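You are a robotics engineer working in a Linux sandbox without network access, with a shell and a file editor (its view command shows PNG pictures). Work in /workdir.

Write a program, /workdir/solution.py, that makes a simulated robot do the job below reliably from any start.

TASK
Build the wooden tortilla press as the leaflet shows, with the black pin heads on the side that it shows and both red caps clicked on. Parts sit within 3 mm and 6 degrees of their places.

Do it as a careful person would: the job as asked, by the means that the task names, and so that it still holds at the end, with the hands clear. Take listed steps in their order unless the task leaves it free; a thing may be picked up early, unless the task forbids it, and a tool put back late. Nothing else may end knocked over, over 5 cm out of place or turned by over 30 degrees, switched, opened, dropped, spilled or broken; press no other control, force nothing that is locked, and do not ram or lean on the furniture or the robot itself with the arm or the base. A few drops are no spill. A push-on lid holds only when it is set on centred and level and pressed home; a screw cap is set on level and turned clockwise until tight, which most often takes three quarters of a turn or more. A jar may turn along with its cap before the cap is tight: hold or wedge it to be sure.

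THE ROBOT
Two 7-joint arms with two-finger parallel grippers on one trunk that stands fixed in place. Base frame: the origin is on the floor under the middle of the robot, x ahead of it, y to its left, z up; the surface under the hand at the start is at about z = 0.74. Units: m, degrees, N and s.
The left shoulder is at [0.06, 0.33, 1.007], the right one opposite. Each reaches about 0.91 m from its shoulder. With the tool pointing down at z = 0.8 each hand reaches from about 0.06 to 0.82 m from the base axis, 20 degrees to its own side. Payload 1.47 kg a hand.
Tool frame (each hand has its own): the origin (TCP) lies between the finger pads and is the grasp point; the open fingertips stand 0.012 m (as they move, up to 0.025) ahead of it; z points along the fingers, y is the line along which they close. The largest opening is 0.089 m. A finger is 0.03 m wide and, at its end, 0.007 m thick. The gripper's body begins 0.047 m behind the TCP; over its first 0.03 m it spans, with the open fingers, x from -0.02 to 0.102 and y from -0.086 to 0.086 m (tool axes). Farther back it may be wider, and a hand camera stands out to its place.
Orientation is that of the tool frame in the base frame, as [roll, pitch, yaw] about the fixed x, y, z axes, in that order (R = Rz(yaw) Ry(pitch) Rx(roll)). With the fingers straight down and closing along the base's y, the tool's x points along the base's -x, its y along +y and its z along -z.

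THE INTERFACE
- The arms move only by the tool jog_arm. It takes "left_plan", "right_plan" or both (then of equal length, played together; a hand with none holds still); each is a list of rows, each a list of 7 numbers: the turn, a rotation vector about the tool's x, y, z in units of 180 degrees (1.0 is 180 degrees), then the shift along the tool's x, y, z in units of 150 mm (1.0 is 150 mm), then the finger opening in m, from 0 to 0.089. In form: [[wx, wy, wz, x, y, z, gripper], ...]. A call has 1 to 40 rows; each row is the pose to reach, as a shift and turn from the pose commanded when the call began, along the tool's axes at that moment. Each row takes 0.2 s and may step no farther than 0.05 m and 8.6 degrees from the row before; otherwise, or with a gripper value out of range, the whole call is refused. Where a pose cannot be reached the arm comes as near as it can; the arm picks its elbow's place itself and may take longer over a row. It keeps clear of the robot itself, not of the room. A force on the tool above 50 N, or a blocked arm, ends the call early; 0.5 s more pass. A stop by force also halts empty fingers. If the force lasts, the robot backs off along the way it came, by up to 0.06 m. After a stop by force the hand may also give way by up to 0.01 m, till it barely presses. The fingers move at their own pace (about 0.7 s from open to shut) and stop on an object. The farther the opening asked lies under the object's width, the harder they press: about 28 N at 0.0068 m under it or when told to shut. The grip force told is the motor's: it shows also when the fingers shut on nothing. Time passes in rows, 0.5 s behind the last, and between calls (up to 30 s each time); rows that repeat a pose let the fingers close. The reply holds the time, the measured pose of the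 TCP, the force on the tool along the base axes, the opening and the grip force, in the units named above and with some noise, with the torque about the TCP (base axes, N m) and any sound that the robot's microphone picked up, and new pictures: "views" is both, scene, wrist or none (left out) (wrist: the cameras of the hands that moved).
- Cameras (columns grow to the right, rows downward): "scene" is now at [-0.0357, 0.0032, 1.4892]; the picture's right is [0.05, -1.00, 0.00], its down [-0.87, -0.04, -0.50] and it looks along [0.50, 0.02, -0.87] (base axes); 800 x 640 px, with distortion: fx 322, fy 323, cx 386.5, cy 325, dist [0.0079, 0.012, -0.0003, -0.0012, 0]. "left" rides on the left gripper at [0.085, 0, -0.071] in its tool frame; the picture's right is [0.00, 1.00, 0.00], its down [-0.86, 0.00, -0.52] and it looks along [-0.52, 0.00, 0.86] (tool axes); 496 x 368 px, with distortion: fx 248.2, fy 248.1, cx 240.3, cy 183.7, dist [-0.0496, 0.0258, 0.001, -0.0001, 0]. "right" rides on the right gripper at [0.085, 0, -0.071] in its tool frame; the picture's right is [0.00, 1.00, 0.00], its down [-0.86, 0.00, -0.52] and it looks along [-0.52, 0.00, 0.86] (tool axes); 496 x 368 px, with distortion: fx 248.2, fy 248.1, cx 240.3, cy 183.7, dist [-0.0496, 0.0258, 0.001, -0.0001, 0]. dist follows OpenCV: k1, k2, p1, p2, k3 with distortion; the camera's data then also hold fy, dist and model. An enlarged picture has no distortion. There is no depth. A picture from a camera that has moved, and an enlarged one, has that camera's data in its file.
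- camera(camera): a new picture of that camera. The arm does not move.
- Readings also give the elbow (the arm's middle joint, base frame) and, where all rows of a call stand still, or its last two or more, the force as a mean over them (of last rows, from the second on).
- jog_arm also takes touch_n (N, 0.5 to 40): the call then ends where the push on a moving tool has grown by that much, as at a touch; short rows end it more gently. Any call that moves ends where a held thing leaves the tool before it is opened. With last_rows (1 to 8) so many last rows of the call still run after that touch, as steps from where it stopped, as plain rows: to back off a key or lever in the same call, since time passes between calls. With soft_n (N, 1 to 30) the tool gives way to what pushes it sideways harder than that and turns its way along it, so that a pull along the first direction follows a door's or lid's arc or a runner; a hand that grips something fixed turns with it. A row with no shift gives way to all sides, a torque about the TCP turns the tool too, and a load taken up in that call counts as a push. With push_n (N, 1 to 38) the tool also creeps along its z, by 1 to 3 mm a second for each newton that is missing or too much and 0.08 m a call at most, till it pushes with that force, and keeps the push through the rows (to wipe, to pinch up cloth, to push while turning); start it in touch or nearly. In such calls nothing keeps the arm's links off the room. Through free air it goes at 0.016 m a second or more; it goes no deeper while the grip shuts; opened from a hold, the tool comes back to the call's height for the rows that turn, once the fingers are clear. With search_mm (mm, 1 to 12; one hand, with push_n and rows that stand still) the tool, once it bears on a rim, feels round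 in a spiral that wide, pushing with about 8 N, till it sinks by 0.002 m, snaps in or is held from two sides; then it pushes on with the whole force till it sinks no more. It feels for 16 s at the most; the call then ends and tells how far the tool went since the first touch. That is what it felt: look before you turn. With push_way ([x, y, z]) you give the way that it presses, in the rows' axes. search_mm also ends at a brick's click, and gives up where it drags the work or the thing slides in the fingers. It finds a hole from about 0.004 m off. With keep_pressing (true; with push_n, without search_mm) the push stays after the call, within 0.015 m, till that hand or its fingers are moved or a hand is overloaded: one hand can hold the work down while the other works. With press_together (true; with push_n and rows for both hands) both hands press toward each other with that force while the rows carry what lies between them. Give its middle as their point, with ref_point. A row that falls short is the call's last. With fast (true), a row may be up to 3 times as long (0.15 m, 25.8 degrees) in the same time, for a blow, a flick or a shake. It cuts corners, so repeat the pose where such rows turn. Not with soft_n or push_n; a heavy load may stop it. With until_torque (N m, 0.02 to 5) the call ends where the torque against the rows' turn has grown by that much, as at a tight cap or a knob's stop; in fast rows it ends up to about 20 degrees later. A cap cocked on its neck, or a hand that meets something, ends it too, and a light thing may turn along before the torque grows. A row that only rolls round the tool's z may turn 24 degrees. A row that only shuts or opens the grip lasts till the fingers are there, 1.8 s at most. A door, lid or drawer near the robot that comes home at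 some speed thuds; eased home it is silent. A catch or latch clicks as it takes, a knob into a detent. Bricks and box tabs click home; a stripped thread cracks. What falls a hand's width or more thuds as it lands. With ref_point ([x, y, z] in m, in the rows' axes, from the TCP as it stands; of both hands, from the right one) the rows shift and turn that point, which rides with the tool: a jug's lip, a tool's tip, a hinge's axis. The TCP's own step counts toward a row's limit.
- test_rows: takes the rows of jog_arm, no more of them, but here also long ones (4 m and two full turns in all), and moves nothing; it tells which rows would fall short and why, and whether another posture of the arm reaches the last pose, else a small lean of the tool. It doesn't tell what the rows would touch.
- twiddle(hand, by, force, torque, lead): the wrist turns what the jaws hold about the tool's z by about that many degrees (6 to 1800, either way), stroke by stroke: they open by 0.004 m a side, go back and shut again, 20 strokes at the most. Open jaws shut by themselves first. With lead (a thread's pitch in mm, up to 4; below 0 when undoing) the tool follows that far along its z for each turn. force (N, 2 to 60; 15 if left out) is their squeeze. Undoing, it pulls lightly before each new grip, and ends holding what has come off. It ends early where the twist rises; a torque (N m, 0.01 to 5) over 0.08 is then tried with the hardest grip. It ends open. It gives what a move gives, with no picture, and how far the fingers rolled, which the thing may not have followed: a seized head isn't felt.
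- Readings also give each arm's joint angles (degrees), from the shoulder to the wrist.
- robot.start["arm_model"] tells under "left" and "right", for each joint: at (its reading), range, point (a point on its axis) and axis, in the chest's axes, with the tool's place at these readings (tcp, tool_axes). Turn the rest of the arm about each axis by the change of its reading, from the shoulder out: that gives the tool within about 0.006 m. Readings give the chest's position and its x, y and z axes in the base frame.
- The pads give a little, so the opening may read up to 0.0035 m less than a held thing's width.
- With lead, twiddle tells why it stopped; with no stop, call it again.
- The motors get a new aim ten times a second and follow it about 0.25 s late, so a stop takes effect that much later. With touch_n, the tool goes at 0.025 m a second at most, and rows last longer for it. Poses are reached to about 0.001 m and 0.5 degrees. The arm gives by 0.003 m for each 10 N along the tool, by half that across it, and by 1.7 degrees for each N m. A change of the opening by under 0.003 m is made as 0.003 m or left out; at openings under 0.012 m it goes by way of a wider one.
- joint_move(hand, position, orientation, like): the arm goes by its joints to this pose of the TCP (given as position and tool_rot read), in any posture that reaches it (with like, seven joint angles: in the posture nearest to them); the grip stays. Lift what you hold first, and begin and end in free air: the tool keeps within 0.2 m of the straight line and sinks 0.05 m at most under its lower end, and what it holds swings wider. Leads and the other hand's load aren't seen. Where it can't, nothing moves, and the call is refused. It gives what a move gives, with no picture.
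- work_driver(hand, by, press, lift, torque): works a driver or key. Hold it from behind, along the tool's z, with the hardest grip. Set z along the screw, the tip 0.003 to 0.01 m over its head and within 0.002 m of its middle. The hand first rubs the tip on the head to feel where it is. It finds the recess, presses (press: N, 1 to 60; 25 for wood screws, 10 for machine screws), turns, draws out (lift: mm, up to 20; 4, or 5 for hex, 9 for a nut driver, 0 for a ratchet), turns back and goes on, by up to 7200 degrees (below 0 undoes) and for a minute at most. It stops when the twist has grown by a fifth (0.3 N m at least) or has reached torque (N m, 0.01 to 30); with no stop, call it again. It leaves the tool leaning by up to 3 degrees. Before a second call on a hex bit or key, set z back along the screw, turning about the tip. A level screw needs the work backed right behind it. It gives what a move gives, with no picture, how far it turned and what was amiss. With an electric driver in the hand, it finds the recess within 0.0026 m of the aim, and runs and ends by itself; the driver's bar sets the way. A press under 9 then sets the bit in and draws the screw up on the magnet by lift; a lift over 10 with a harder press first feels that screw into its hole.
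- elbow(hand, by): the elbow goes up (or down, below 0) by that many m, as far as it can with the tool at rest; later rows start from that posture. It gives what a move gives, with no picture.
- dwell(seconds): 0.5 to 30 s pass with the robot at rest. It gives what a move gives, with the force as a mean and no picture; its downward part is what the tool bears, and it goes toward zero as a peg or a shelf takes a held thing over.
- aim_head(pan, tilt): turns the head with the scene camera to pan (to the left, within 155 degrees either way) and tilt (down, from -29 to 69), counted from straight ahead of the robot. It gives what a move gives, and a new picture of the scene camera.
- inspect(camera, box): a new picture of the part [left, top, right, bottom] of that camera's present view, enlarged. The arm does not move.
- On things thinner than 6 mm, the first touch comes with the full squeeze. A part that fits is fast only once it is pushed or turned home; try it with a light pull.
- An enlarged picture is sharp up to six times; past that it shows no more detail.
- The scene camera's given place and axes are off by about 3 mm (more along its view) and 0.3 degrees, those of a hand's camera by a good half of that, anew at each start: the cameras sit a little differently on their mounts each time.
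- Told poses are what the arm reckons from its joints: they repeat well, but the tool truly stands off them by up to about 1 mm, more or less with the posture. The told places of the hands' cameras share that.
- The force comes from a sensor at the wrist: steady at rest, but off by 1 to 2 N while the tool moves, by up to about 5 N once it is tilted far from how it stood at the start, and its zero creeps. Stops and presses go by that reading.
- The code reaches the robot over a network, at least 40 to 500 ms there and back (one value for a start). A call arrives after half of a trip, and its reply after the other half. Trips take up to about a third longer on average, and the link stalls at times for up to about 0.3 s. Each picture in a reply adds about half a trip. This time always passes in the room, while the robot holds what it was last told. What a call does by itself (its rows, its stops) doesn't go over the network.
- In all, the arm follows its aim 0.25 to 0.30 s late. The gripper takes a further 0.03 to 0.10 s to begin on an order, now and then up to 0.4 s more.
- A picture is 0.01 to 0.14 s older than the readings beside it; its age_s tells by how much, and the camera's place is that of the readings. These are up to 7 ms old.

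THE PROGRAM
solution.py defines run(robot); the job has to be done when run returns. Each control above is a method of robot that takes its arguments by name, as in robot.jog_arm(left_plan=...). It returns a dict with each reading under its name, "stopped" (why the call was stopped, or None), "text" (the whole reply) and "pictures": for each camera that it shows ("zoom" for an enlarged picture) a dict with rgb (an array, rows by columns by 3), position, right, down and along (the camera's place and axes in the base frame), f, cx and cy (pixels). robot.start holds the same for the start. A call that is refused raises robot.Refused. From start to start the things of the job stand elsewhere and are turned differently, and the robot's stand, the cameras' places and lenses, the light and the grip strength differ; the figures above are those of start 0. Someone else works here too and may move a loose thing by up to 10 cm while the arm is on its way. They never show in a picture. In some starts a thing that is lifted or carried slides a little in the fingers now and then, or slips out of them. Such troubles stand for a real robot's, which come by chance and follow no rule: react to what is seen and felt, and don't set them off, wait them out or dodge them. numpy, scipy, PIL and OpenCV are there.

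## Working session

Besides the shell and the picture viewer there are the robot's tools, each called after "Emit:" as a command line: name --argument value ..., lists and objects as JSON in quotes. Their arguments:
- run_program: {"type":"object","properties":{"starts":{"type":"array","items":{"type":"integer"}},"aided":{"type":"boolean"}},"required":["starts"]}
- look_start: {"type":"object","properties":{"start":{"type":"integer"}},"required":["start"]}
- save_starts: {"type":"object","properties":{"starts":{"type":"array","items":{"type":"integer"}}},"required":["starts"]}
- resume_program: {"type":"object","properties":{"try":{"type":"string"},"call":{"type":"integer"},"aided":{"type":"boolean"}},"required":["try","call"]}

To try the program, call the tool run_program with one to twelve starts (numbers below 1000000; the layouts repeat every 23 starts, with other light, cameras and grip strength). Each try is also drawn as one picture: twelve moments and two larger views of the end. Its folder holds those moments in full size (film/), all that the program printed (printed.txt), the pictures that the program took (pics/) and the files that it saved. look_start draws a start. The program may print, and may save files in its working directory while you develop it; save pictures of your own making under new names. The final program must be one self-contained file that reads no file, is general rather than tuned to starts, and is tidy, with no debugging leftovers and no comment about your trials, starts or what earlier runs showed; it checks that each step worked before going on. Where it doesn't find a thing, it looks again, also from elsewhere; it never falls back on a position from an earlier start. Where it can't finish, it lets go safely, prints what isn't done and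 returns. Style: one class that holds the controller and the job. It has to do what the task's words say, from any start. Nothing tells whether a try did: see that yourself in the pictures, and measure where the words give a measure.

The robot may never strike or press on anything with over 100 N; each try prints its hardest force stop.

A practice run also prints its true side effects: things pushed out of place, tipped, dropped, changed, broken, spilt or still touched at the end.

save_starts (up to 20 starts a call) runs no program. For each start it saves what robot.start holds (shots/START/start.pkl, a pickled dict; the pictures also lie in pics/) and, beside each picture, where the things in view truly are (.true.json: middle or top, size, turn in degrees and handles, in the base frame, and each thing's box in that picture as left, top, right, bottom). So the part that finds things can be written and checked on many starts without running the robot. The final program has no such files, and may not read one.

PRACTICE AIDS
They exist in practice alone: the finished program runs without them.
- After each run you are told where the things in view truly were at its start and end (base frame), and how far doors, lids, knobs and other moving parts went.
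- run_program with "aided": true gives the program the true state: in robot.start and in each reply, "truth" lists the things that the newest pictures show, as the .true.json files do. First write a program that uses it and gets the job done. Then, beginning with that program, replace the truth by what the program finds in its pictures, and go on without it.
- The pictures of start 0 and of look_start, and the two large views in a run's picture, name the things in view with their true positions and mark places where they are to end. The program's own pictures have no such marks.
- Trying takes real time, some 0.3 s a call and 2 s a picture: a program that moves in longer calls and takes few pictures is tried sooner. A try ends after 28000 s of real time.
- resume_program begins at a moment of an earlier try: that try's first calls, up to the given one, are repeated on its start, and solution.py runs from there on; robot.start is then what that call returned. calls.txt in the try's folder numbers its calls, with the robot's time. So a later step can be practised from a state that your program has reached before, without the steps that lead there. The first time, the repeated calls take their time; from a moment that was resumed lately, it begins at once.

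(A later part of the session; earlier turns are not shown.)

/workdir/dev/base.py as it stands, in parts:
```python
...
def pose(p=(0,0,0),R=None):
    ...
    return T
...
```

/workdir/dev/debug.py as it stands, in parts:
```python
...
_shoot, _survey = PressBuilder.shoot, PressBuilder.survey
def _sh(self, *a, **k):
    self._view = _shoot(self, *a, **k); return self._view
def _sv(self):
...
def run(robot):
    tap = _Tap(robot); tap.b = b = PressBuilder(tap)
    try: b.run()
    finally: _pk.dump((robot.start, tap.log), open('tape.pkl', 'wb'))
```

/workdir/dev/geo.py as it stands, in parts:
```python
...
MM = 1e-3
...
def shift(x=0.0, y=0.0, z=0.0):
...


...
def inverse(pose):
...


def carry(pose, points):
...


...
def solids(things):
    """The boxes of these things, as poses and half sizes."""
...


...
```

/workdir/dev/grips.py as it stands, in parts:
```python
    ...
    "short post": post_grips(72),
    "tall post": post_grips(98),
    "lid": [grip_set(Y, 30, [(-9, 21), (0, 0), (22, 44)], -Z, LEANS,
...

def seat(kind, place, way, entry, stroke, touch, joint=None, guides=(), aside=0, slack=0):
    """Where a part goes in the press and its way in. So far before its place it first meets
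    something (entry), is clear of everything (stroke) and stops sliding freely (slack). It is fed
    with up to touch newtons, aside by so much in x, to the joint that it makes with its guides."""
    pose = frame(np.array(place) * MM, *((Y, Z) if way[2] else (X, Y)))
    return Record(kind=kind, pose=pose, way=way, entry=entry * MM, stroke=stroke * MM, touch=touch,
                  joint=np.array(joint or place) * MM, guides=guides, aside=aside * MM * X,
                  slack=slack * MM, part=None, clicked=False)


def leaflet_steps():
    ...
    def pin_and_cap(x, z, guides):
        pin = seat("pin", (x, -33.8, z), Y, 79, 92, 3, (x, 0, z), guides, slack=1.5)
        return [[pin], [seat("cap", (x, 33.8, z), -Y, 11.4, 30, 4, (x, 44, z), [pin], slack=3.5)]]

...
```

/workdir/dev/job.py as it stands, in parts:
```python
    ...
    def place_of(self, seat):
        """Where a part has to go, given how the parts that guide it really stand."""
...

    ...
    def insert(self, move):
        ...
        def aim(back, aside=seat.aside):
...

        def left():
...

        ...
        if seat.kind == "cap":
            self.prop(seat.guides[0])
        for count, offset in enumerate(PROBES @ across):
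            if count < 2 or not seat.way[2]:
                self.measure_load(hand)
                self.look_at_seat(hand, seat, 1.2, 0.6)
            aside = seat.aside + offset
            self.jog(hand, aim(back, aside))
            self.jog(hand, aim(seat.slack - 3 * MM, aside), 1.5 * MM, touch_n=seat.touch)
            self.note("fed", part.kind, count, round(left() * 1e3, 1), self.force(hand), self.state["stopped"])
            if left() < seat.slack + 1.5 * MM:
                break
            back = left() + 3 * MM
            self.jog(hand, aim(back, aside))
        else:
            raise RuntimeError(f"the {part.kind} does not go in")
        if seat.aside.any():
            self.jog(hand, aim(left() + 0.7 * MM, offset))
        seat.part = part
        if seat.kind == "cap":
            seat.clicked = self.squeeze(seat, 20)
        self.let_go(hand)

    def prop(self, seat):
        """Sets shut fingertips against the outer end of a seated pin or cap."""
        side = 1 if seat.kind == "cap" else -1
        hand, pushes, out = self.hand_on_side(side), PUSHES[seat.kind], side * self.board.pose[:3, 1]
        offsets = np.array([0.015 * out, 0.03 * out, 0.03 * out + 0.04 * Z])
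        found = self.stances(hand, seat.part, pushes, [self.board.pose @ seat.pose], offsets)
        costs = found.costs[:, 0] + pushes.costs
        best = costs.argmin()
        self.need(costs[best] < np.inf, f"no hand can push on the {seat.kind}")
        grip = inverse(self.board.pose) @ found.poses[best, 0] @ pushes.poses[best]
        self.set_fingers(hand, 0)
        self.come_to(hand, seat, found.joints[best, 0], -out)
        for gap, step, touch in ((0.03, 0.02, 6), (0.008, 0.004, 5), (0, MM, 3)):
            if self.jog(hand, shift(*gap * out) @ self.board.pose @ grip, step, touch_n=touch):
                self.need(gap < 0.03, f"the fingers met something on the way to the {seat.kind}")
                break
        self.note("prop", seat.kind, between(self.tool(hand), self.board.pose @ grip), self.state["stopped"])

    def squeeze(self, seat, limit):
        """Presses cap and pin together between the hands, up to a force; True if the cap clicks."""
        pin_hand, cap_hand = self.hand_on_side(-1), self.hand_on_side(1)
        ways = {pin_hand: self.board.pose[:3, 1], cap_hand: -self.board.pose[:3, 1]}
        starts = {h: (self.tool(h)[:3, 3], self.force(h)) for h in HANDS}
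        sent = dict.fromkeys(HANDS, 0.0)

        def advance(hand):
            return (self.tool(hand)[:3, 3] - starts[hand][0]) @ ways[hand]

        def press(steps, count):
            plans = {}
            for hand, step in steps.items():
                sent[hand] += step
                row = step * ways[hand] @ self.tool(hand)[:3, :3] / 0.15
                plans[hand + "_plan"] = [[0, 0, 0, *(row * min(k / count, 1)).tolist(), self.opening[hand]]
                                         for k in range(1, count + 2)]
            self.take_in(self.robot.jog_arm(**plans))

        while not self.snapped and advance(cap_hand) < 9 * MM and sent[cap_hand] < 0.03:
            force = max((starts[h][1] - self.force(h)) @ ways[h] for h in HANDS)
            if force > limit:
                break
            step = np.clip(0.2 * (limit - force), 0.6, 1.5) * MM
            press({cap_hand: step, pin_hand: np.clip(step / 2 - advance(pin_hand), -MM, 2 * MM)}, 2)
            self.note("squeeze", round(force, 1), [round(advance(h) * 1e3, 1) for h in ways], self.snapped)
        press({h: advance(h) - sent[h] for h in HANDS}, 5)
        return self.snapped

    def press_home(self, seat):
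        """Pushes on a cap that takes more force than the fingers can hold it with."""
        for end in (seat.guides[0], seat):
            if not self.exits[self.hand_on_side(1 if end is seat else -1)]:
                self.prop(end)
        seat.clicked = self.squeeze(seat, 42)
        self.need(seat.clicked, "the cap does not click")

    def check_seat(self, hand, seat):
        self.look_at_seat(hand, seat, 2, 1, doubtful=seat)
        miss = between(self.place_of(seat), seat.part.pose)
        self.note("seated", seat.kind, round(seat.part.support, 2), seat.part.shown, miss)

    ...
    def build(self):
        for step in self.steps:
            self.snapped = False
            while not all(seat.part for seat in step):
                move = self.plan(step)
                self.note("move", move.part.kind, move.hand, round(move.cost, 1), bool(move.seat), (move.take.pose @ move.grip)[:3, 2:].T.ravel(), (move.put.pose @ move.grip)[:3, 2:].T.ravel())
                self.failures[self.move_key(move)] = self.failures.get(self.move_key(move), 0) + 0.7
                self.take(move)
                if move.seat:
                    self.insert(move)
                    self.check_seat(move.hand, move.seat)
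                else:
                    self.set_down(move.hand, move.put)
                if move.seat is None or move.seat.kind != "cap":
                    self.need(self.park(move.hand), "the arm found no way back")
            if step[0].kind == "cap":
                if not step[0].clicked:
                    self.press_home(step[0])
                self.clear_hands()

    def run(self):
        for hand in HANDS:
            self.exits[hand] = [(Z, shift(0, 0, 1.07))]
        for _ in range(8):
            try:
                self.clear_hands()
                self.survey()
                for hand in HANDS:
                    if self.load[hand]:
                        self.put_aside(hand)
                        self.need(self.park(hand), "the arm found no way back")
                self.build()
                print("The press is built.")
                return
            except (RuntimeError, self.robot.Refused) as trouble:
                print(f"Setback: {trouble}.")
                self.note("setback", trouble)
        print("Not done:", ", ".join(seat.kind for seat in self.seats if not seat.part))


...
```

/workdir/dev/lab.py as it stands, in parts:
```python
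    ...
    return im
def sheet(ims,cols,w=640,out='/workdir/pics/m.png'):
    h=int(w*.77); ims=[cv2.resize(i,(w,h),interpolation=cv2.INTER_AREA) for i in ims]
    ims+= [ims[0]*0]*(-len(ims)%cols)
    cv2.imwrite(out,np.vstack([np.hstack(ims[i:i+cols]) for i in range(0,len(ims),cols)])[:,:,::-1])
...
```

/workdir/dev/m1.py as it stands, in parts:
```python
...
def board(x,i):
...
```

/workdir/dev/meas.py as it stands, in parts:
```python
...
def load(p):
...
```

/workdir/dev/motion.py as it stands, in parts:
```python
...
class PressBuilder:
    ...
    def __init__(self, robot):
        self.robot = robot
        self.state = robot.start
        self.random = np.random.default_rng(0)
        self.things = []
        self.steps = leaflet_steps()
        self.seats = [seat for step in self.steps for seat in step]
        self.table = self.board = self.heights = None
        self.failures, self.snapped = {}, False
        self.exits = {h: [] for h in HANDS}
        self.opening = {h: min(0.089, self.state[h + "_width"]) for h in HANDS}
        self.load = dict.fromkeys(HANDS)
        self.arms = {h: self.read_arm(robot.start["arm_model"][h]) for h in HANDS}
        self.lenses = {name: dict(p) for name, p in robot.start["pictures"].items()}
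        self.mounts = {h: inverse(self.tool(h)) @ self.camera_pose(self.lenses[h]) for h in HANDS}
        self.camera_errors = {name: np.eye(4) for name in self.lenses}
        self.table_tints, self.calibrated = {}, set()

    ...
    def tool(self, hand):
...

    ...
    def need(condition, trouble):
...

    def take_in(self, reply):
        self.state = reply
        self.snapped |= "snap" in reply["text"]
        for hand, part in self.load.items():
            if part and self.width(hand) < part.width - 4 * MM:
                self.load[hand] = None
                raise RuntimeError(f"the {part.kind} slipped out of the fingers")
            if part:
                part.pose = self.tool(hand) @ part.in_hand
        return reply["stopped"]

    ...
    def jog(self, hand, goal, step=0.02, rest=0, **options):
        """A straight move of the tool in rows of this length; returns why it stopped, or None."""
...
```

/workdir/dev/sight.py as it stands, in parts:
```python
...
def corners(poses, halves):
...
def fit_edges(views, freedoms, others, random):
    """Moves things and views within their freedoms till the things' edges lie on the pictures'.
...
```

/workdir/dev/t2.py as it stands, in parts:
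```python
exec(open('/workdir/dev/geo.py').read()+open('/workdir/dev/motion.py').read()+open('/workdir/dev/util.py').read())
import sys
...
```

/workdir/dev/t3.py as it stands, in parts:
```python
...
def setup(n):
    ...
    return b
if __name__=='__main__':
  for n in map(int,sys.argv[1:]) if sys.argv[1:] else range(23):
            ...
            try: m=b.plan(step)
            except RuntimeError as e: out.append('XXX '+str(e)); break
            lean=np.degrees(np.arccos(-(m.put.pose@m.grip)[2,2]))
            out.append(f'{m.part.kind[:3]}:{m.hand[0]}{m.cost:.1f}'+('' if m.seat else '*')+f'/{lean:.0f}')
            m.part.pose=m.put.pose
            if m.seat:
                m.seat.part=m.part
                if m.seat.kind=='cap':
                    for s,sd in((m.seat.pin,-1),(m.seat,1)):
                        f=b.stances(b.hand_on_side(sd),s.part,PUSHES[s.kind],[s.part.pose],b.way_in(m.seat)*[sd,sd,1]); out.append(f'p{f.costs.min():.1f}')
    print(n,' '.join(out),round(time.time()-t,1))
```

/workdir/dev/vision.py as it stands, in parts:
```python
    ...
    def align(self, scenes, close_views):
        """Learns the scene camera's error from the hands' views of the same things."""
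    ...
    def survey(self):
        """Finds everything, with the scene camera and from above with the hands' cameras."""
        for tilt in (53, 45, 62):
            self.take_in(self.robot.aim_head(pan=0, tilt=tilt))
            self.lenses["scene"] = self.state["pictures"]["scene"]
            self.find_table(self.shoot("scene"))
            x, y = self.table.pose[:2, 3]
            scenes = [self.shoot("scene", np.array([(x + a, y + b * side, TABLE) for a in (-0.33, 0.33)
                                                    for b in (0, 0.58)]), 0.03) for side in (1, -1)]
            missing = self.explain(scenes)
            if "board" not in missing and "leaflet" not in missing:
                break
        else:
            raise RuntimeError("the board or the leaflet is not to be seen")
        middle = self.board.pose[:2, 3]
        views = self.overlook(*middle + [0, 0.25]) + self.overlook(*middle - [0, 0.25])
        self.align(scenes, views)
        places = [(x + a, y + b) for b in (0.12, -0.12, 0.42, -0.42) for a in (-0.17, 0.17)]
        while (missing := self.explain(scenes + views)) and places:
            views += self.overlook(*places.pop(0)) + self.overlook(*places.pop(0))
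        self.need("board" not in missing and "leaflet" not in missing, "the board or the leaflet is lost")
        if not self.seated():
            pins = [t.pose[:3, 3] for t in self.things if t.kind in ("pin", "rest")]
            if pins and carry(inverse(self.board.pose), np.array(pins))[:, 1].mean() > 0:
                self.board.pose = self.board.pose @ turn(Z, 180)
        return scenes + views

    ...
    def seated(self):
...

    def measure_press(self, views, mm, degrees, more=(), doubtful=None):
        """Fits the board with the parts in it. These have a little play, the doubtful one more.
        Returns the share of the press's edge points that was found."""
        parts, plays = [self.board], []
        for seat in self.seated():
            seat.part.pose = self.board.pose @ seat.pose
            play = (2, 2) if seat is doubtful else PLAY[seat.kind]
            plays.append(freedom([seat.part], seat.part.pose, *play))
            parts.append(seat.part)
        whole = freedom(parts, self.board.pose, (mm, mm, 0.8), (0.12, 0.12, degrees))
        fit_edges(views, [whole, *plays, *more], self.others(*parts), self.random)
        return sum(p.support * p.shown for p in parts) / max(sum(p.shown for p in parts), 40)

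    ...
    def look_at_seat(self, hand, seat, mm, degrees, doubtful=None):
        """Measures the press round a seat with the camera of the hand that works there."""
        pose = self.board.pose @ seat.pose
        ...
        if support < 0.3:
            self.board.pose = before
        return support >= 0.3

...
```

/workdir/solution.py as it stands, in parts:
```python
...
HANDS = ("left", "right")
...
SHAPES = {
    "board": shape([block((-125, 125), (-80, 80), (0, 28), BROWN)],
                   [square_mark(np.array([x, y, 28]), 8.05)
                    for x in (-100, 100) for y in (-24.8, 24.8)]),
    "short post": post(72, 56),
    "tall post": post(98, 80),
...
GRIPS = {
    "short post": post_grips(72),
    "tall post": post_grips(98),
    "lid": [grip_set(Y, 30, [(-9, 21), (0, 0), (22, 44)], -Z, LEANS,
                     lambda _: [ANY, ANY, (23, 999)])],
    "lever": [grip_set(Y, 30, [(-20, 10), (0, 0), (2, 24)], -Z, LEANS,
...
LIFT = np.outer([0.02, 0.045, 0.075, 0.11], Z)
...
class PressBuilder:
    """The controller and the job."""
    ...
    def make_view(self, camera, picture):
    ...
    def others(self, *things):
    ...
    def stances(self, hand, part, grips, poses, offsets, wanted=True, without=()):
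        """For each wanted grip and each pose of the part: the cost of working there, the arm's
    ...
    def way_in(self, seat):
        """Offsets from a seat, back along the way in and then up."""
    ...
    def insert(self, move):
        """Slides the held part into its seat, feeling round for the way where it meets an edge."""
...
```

View /workdir/runs/011_start0/film.png

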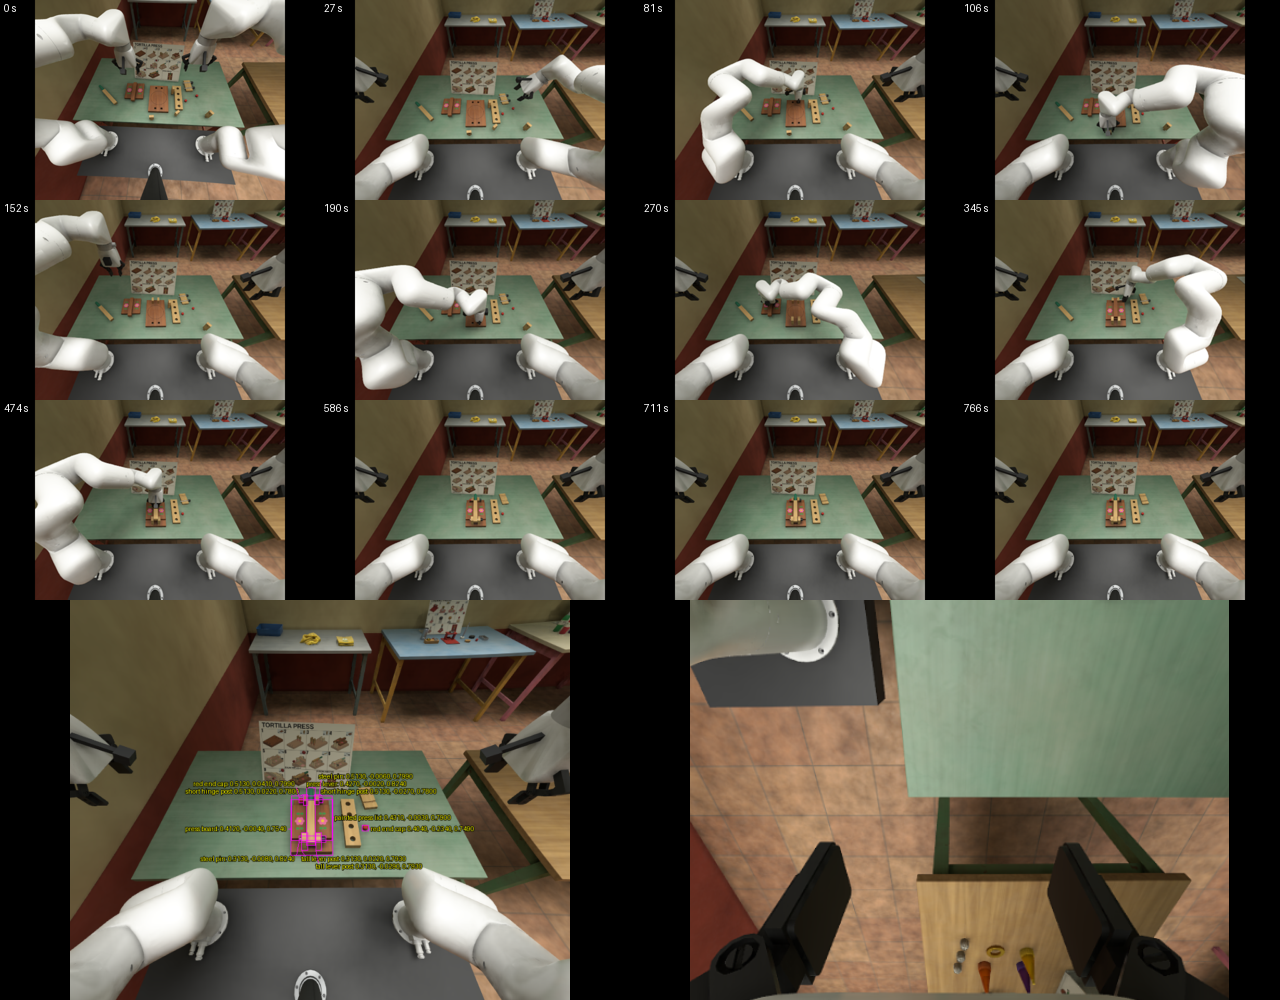

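```bash
cd /workdir/dev; cat > rp.py <<'EOF'
import sys,time,pickle,glob,os
exec(''.join(open(f'/workdir/dev/{f}.py').read() for f in ('geo','grips','sight','motion','vision','plan','job','util')))
exec(open('/workdir/dev/lab.py').read().split("for f in ('geo','grips','sight','motion','vision','plan','util')))")[1])
PressBuilder.note=lambda self,*a:None
def rundir(r): return sorted(glob.glob(f'/workdir/runs/{r}' if '_' in str(r) else f'/workdir/runs/*_start{r}'))[-1]
def tape(r):
    start,log=pickle.load(open(rundir(r)+'/tape.pkl','rb'))
    return start,log
def dec(r): return dict(r,pictures={n:dict(p,rgb=cv2.imdecode(p['rgb'],1)) for n,p in r['pictures'].items()})
def restore(r,n):
    """builder as it stood at the last snapshot at or before call n"""
    start,log=tape(r); snaps=pickle.load(open(rundir(r)+'/snaps.pkl','rb'))
    k=max(i for i,s in enumerate(snaps) if s[0]<=n); m,tag,blob=snaps[k]
    b=PressBuilder(Record(start=start)); d=pickle.loads(blob)
    b.__dict__.update(d)
    for t in b.things+[p for p in b.load.values() if p]+[s.part for s in b.seats if s.part]+([b.board] if b.board else []): t.shape=SHAPES[t.kind]
    b.log=log; b.n=m; b.tag=tag
    return b
def view_at(b,n):
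    name,k,r=b.log[n-1]; assert name=='inspect',name
    st=[x[2] for x in b.log[:n] if isinstance(x[2],dict) and 'left_position' in x[2]][-1]
    b.state=st
    return b.make_view(k['camera'],dec(r)['pictures']['zoom'])
EOF
python3 - <<'EOF'
p='/workdir/dev/debug.py'; s=open(p).read()
s=s.replace('''def _sh(self, *a, **k):
''','''_SNAPS = []
def _snap(self, tag):
    ts = self.things + [p for p in self.load.values() if p] + [s.part for s in self.seats if s.part] + ([self.board] if self.board else [])
    for t in ts: t.shape = None
    d = {k: v for k, v in self.__dict__.items() if k not in ('robot', 'heights', 'arms', 'lenses', '_view', 'state')}
    d['state'] = {k: v for k, v in self.state.items() if k != 'pictures'}
    _SNAPS.append((self.robot.n, tag, _pk.dumps(d)))
    for t in ts: t.shape = SHAPES[t.kind]
_plan = PressBuilder.plan
def _pl(self, *a):
    _snap(self, 'plan'); t = _tm.process_time()
    try: return _plan(self, *a)
    finally: self._pt = _tm.process_time() - t
PressBuilder.plan = _pl
def _sh(self, *a, **k):
    _snap(self, 'shoot')
''')
s=s.replace("    finally: _pk.dump((robot.start, tap.log), open('tape.pkl', 'wb'))","""    finally:
        _pk.dump((robot.start, tap.log), open('tape.pkl', 'wb')); _pk.dump(_SNAPS, open('snaps.pkl', 'wb'))""")
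open(p,'w').write(s)
EOF
./mk; cat > replay.py <<'EOF'
# replays a tape through the current solution.py (writes log/snaps into /tmp/replay or the run dir)
import sys,pickle,os,glob,cv2
r=sorted(glob.glob(f'/workdir/runs/{sys.argv[1]}'))[-1]
start,log=pickle.load(open(r+'/tape.pkl','rb'))
class Refused(Exception): pass
class R:
    def __init__(s): s.start,s.Refused,s.i=start,Refused,0
    def __getattr__(s,name):
        def call(**k):
            n,_,rep=log[s.i]; s.i+=1
            if n!=name or s.i>int(sys.argv[2]): raise SystemExit(f'ends at {s.i} {n} {name}')
            if isinstance(rep,str): raise Refused(rep)
            return dict(rep,pictures={n:dict(p,rgb=cv2.imdecode(p['rgb'],1)) for n,p in rep['pictures'].items()})
        return call
os.makedirs('/tmp/replay',exist_ok=True); os.chdir('/tmp/replay'); os.system('rm -f *')
sys.path.insert(0,'/workdir'); import solution
try: solution.run(R())
finally:
    if not os.path.exists(r+'/snaps.pkl'): os.system(f'cp snaps.pkl {r}/')
EOF
time python3 replay.py 011_start0 272; cat > q.py <<'EOF'
exec(open('/workdir/dev/rp.py').read())
b=restore('011_start0',257); print(b.tag,b.n)
seat=b.steps[-1][0]; part=[t for t in b.others(*[s.part for s in b.seats]) if t.kind=='cap'][0]
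print(part.pose, [(t.kind,t.pose[:3,3]) for t in b.things if t.kind in('block','rest')])
for hand in HANDS:
  for g in GRIPS['cap']:
    take=b.stances(hand,part,g,[part.pose],LIFT); put=b.stances(hand,part,g,[b.board.pose@seat.pose],b.way_in(seat))
    print(hand,take.costs.T,put.costs.T)
EOF
python3 q.py
```

```text
built
Setback: no grip takes a cap to its place.
Setback: no grip takes a cap to its place.
plan 257
[[-0.61  -0.792 -0.001  0.405]
 [ 0.792 -0.61   0.    -0.235]
 [-0.001 -0.     1.     0.74 ]
 [ 0.     0.     0.     1.   ]] [('block', array([ 0.431, -0.171,  0.74 ])), ('rest', array([ 0.565, -0.271,  0.74 ]))]
left [[0.223 0.223 0.502 0.805 2.462   inf   inf   inf   inf   inf   inf   inf]] [[inf inf inf inf inf inf inf inf inf inf inf inf]]
left [[inf inf inf inf]] [[inf inf inf inf]]
left [[inf inf inf inf]] [[inf inf inf inf]]
right [[  inf   inf 0.434 0.737 0.615 1.411 0.836   inf 1.085   inf 1.449   inf]] [[inf inf inf inf inf inf inf inf inf inf inf inf]]
right [[1.405   inf   inf   inf]] [[inf inf inf inf]]
right [[inf inf inf inf]] [[inf inf inf inf]]ends at 273 jog_arm jog_arm

real	0m57.116s
user	1m21.754s
sys	0m0.548s
```

```bash
cd /workdir/dev; python3 - <<'EOF'
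def sub(p,*pairs):
    p='/workdir/dev/'+p; s=open(p).read()
    for a,b in zip(pairs[::2],pairs[1::2]):
        assert s.count(a)==1,(p,a,s.count(a)); s=s.replace(a,b)
    open(p,'w').write(s)
open('/workdir/dev/ed.py','w').write('''def sub(p,*pairs):
    p='/workdir/dev/'+p; s=open(p).read()
    for a,b in zip(pairs[::2],pairs[1::2]):
        assert s.count(a)==1,(p,a,s.count(a)); s=s.replace(a,b)
    open(p,'w').write(s)
def between(p,a,b,new):
    p='/workdir/dev/'+p; s=open(p).read(); i=s.index(a); j=s.index(b,i) if b else len(s)
    open(p,'w').write(s[:i]+new+s[j:])
''')
sub('vision.py','''        fit_edges(views, [whole, *plays, *more], self.others(*parts), self.random)
''','''        fit_edges(views, [whole, *plays], self.others(*parts), self.random)
        for seat in self.seated():
            seat.seen = inverse(self.board.pose) @ seat.part.pose
        self.move_press(self.board.pose)
''','def measure_press(self, views, mm, degrees, more=(), doubtful=None):','''def move_press(self, pose):
        self.board.pose = pose
        for seat in self.seated():
            seat.part.pose = pose @ seat.pose

    def measure_press(self, views, mm, degrees, doubtful=None):''',
'''            self.board.pose = before
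''','''            self.move_press(before)
''',
'''        self.align(scenes, views)
''','''        if "scene" not in self.calibrated:
            self.align(scenes, views)
            self.calibrated.add("scene")
''')
sub('job.py','''        pose = self.board.pose @ seat.pose
        joint = carry(self.board.pose, seat.joint[None])
        drifts = [carry(g.part.pose @ inverse(self.board.pose @ g.pose), joint)[0] - joint[0]
                  for g in seat.guides]
        return shift(*np.mean(drifts, 0)) @ pose if drifts else pose
''','''        joints = [carry(g.seen @ inverse(g.pose), seat.joint[None])[0] for g in seat.guides]
        return self.board.pose @ shift(*np.mean(joints or [seat.joint], 0) - seat.joint) @ seat.pose
''','aim(seat.slack - 3 * MM, aside)','aim(-1.5 * MM, aside)','if left() < seat.slack + 1.5 * MM:','if left() < 4.5 * MM:',
'''            seat.clicked = self.squeeze(seat, 20)
''','''            self.squeeze(seat, 20)
''','''        for gap, step, touch in ((0.03, 0.02, 6), (0.008, 0.004, 5), (0, MM, 3)):
            if self.jog(hand, shift(*gap * out) @ self.board.pose @ grip, step, touch_n=touch):
                self.need(gap < 0.03, f"the fingers met something on the way to the {seat.kind}")
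                break
''','''        goal = self.board.pose @ grip
        self.need(not self.jog(hand, shift(*0.03 * out) @ goal, touch_n=6),
                  f"the fingers met something on the way to the {seat.kind}")
        self.jog(hand, shift(*0.008 * out) @ goal, 4 * MM, touch_n=5)
        for _ in range(3):
            self.jog(hand, goal, MM, touch_n=3)
            if (self.tool(hand) - goal)[:3, 3] @ out < (4 if side > 0 else 1.5) * MM:
                break
        else:
            raise RuntimeError(f"the fingers do not get to the {seat.kind}")
''','up to a force; True if the cap clicks."""','up to a force or the click."""','while not self.snapped and','while not seat.clicked and','for h in ways], self.snapped)','for h in ways], seat.clicked)','''        return self.snapped
''','','seat.clicked = self.squeeze(seat, 42)','self.squeeze(seat, 42)','''            self.snapped = False
''','','miss = between(self.place_of(seat), seat.part.pose)','miss = between(self.place_of(seat), self.board.pose @ seat.seen)',
'for _ in range(8):','for _ in range(4):')
sub('motion.py','''        self.snapped |= "snap" in reply["text"]
''','''        if "snap" in reply["text"]:
            for seat in self.seats:
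                seat.clicked = seat.kind == "cap" and bool(seat.guides[0].part)
''','self.failures, self.snapped = {}, False','self.failures = {}')
sub('grips.py',''', aside=0, slack=0):''',''', aside=0):''','''something (entry), is clear of everything (stroke) and stops sliding freely (slack). It is fed
    with up to touch newtons, aside by so much in x, to the joint that it makes with its guides."""''','''something (entry) and is clear of everything (stroke). It is fed with up to touch newtons,
    aside by so much in x, to the joint that it makes with its guides."""''','slack=slack * MM, part=None','seen=pose, part=None',', slack=1.5','',', slack=3.5','')
EOF
./mk; sed -i 's/^if __name__/from itertools import product\nif __name__/' t3.py; python3 - <<'EOF'
import sys; sys.path.insert(0,'/workdir/dev')
from ed import *
sub('t3.py','''            except RuntimeError as e: out.append('XXX '+str(e)); break''','''            except RuntimeError as e:
                out.append('XXX '+str(e))
                for s in step:
                    if not s.part:
                        s.part=[t for t in b.others(*[x.part for x in b.seats]) if t.kind==s.kind][0]; s.part.pose=b.board.pose@s.pose
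                break''','(m.seat.pin,-1)','(m.seat.guides[0],-1)','''    print(n,''','''    print(n,b.board.pose[:2,3],round(np.degrees(np.arctan2(b.board.pose[1,0],b.board.pose[0,0]))),''')
EOF
(OMP_NUM_THREADS=1 python3 t3.py $(seq 0 11) > /tmp/a.txt 2>&1 &  OMP_NUM_THREADS=1 python3 t3.py $(seq 12 22) > /tmp/b.txt 2>&1; wait); cat /tmp/a.txt /tmp/b.txt | sed 's#/[0-9]*##g; s/no grip takes a//g; s/to its place//g'
```

```text
built
workdirdevt3.py:35: RuntimeWarning: invalid value encountered in arccos
  lean=np.degrees(np.arccos(-(m.put.pose@m.grip)[2,2]))
0 [ 0.412 -0.004] 0 sho:l0.1 sho:r0.1 tal:l0.1 tal:r0.8 lid:r0.8 pin:r1.5 cap:l4.2 p0.2 p0.3 lev:l1.3 pin:r1.6 cap:l5.7* cap:l3.6 p0.2 p0.3 4.9
1 [0.683 0.051] 180 sho:l0.3 sho:l1.1 tal:l1.5 tal:l2.9 lid:r4.0 pin:l1.6 cap:l9.2* cap:r5.2 p0.2 p0.3 lev:r1.4 pin:l1.5 cap:l7.7* cap:r3.9 p0.2 p0.8 9.9
2 [ 0.651 -0.026] -173 sho:l1.1 sho:r4.2 tal:l1.3 tal:l3.5 lid:r0.6nan pin:l1.7nan cap:l8.4* cap:r5.1 p0.2 p0.3 lev:r1.1 pin:l1.7 cap:l7.0* cap:r3.5 p0.3 p0.3 13.2
3 [ 0.57  -0.052] -16 sho:r0.0nan sho:r0.2 tal:r0.1 tal:r1.0 lid:r0.6nan pin:r1.5 cap:l7.9* cap:l5.7 p0.2 p0.5 lev:l1.0nan pin:r1.7 cap:l3.4 p0.2 p0.3 9.8
4 [ 0.713 -0.046] 179 sho:l0.0nan sho:r0.1 tal:l3.1 tal:l5.9 XXX  lid  pin:l1.5 cap:l8.0* cap:r4.9 p0.1 p0.3 lev:r2.5 pin:l3.3 XXX  cap  10.5
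5 [0.698 0.026] 172 sho:l0.0 sho:l0.0 tal:l3.9* tal:r2.0 tal:l7.3* tal:l4.3 lid:r3.3 pin:l1.5 cap:r7.7* cap:r5.5 p0.1 p0.3 lev:r2.8 pin:l4.6 cap:l10.3* cap:r3.5 p0.6 p0.4 9.8
6 [0.613 0.043] -4 sho:r0.7 XXX  short post  tal:l0.0 tal:r0.0 lid:l0.8 pin:r1.7 cap:l5.6 p0.1 p0.3 lev:l1.0 pin:r1.8 cap:l3.4 p0.2 p0.3 8.3
7 [0.416 0.094] 8 sho:r0.0 sho:l0.1 tal:r0.1 tal:l0.1 lid:l0.8 pin:r2.1 cap:l3.7 p0.2 p0.3 lev:l1.7 pin:r2.2 cap:l3.8 p0.2 p0.5 3.8
8 [ 0.553 -0.015] 0 sho:r0.0 sho:l0.2 tal:r0.0 tal:r0.1 lid:l0.6 pin:r1.5 cap:l5.7* cap:l3.7 p0.1 p0.3 lev:l1.4 pin:r1.5 cap:r5.5* cap:l3.5 p0.2 p0.3 6.3
9 [0.625 0.02 ] -177 sho:l0.1 XXX  short post  tal:l0.6 tal:l1.2 lid:r0.6 pin:l1.7 cap:l8.4* cap:r5.4 p0.2 p0.3 lev:r1.1 pin:l2.1 XXX  cap  13.0
10 [ 0.568 -0.063] 0 sho:r0.1 sho:r2.0 tal:r0.5 tal:r3.6 lid:l0.6 pin:r1.5 cap:l6.4 p0.1 p0.3 lev:l1.0 pin:r1.6 cap:l5.6 p0.2 p0.3 5.3
11 [ 0.39  -0.033] 2 sho:l0.0 XXX  short post  tal:r0.1 tal:r0.4 lid:l0.8 pin:r1.5 cap:l3.9 p0.2 p0.3 lev:r0.9 pin:r1.7 cap:l5.7* cap:l3.7 p0.3 p0.4 9.0
12 [ 0.664 -0.007] 18 sho:l1.1 sho:l2.3 tal:r0.8 tal:r0.4 lid:l1.2 XXX  pin  cap:l5.1 p0.6 p0.3 lev:l2.5 pin:r1.4 cap:l4.0 p0.1 p0.3 6.7
13 [0.7   0.123] -174 sho:l1.1 sho:l4.1 tal:l1.7 tal:l2.7 lid:r3.8* lid:r2.2 pin:l1.6 cap:l9.2* cap:r4.6 p0.2 p0.3 lev:r2.6 pin:l1.5 XXX  cap  9.5
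14 [ 0.41  -0.021] -1 sho:r0.5 sho:l0.9 tal:l0.1 tal:r0.1 lid:r0.7 pin:r1.8 cap:l3.7 p0.2 p0.3 lev:l1.2 pin:r2.1 cap:l5.7 p0.2 p0.3 4.3
15 [0.519 0.043] -13 sho:r0.0 sho:r0.1 tal:r0.2 tal:r0.8 lid:l0.7 pin:r1.6 cap:l5.2 p0.2 p0.3 lev:l1.1 pin:r1.9 cap:l6.1 p0.2 p0.3 6.7
16 [0.494 0.055] -2 sho:l0.3 sho:l0.7 tal:r0.0 tal:l0.1 lid:l0.7 pin:r1.8 cap:l4.1 p0.2 p0.3 lev:l1.5 pin:r2.2 cap:r5.9* cap:l3.4 p0.2 p0.3 5.7
17 [0.42 0.1 ] 0 sho:r0.0 sho:l0.1 tal:r0.1 tal:r0.3 lid:l0.8 pin:r1.5 cap:l3.7 p0.2 p0.3 lev:l1.2 pin:r1.7 cap:l3.9 p0.2 p0.4 4.0
18 [ 0.567 -0.005] -13 sho:r0.1 sho:r0.3 tal:l0.0 tal:r0.1 lid:l0.8 pin:r1.5 cap:l5.1 p0.2 p0.3 lev:l1.1 pin:r1.5 cap:l3.7 p0.2 p0.3 6.1
19 [0.717 0.111] -169 sho:l0.3 sho:l3.6 tal:l1.6 tal:l2.5 lid:r3.6* lid:r2.1 pin:l1.7 cap:l8.5* cap:r5.1 p0.2 p0.3 lev:r2.8 pin:l1.5 XXX  cap  9.8
20 [ 0.56  -0.045] 2 sho:r0.1 sho:r0.3 tal:l0.0 tal:r0.1 lid:l0.6 pin:r1.5 cap:r6.6* cap:l3.7 p0.1 p0.3 lev:l2.0 pin:r1.5 cap:r6.0* cap:l3.5 p0.2 p0.3 6.8
21 [0.501 0.079] 12 sho:l0.0 sho:l4.6* sho:l0.0 tal:r0.1 tal:r0.1 lid:l1.2 pin:r1.9 cap:r5.7* cap:l3.7 p0.1 p0.3 lev:l1.1 pin:r2.2 cap:l4.4 p0.2 p0.3 6.4
22 [0.68 0.05] 180 sho:l1.2 XXX  short post  tal:r4.3 tal:l7.3* tal:l6.0 lid:r3.5* lid:r1.6 pin:l1.7 cap:l9.6* cap:r5.7 p0.2 p0.3 lev:r2.6 pin:l3.6 cap:l6.7* cap:r3.7 p1.2 p0.7 12.3
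```

```bash
cd /workdir/dev; cat > q.py <<'EOF'
exec(open('/workdir/dev/t3.py').read().split("if __name__")[0])
def top(b,n):
    im=np.full((420,640,3),255,np.uint8); f=lambda p:np.int32(np.stack([320-p[...,1]*520,520-p[...,0]*520],-1))
    for t in b.things:
        for k,c in enumerate(corners(*solids([t]))):
            cv2.polylines(im,[cv2.convexHull(f(c))],True,{'board':(0,0,0),'leaflet':(150,150,150),'cap':(255,0,0),'pin':(0,0,255),'short post':(0,160,0),'tall post':(200,120,0)}.get(t.kind,(150,0,150)),1)
    for s in b.seats[:2]: cv2.circle(im,tuple(f((b.board.pose@s.pose)[:3,3])),3,(0,160,0),-1)
    for y in (.33,-.33): cv2.circle(im,tuple(f(np.array([.06,y]))),int(.72*520),(0,200,200),1)
    c=carry(b.table.pose,np.array([[1,1,0],[1,-1,0],[-1,-1,0],[-1,1,0]])*[*b.table.half,0]); cv2.polylines(im,[f(c)],True,(0,120,0))
    cv2.putText(im,str(n),(10,30),0,1,(0,0,0),2); return im
ims=[top(setup(n),n) for n in (4,9,12,13,22,6)]
cv2.imwrite('/workdir/pics/m.png',np.vstack([np.hstack(ims[i:i+2]) for i in (0,2,4)])[:,:,::-1])
EOF
python3 q.py
```

```text
(no output)
```

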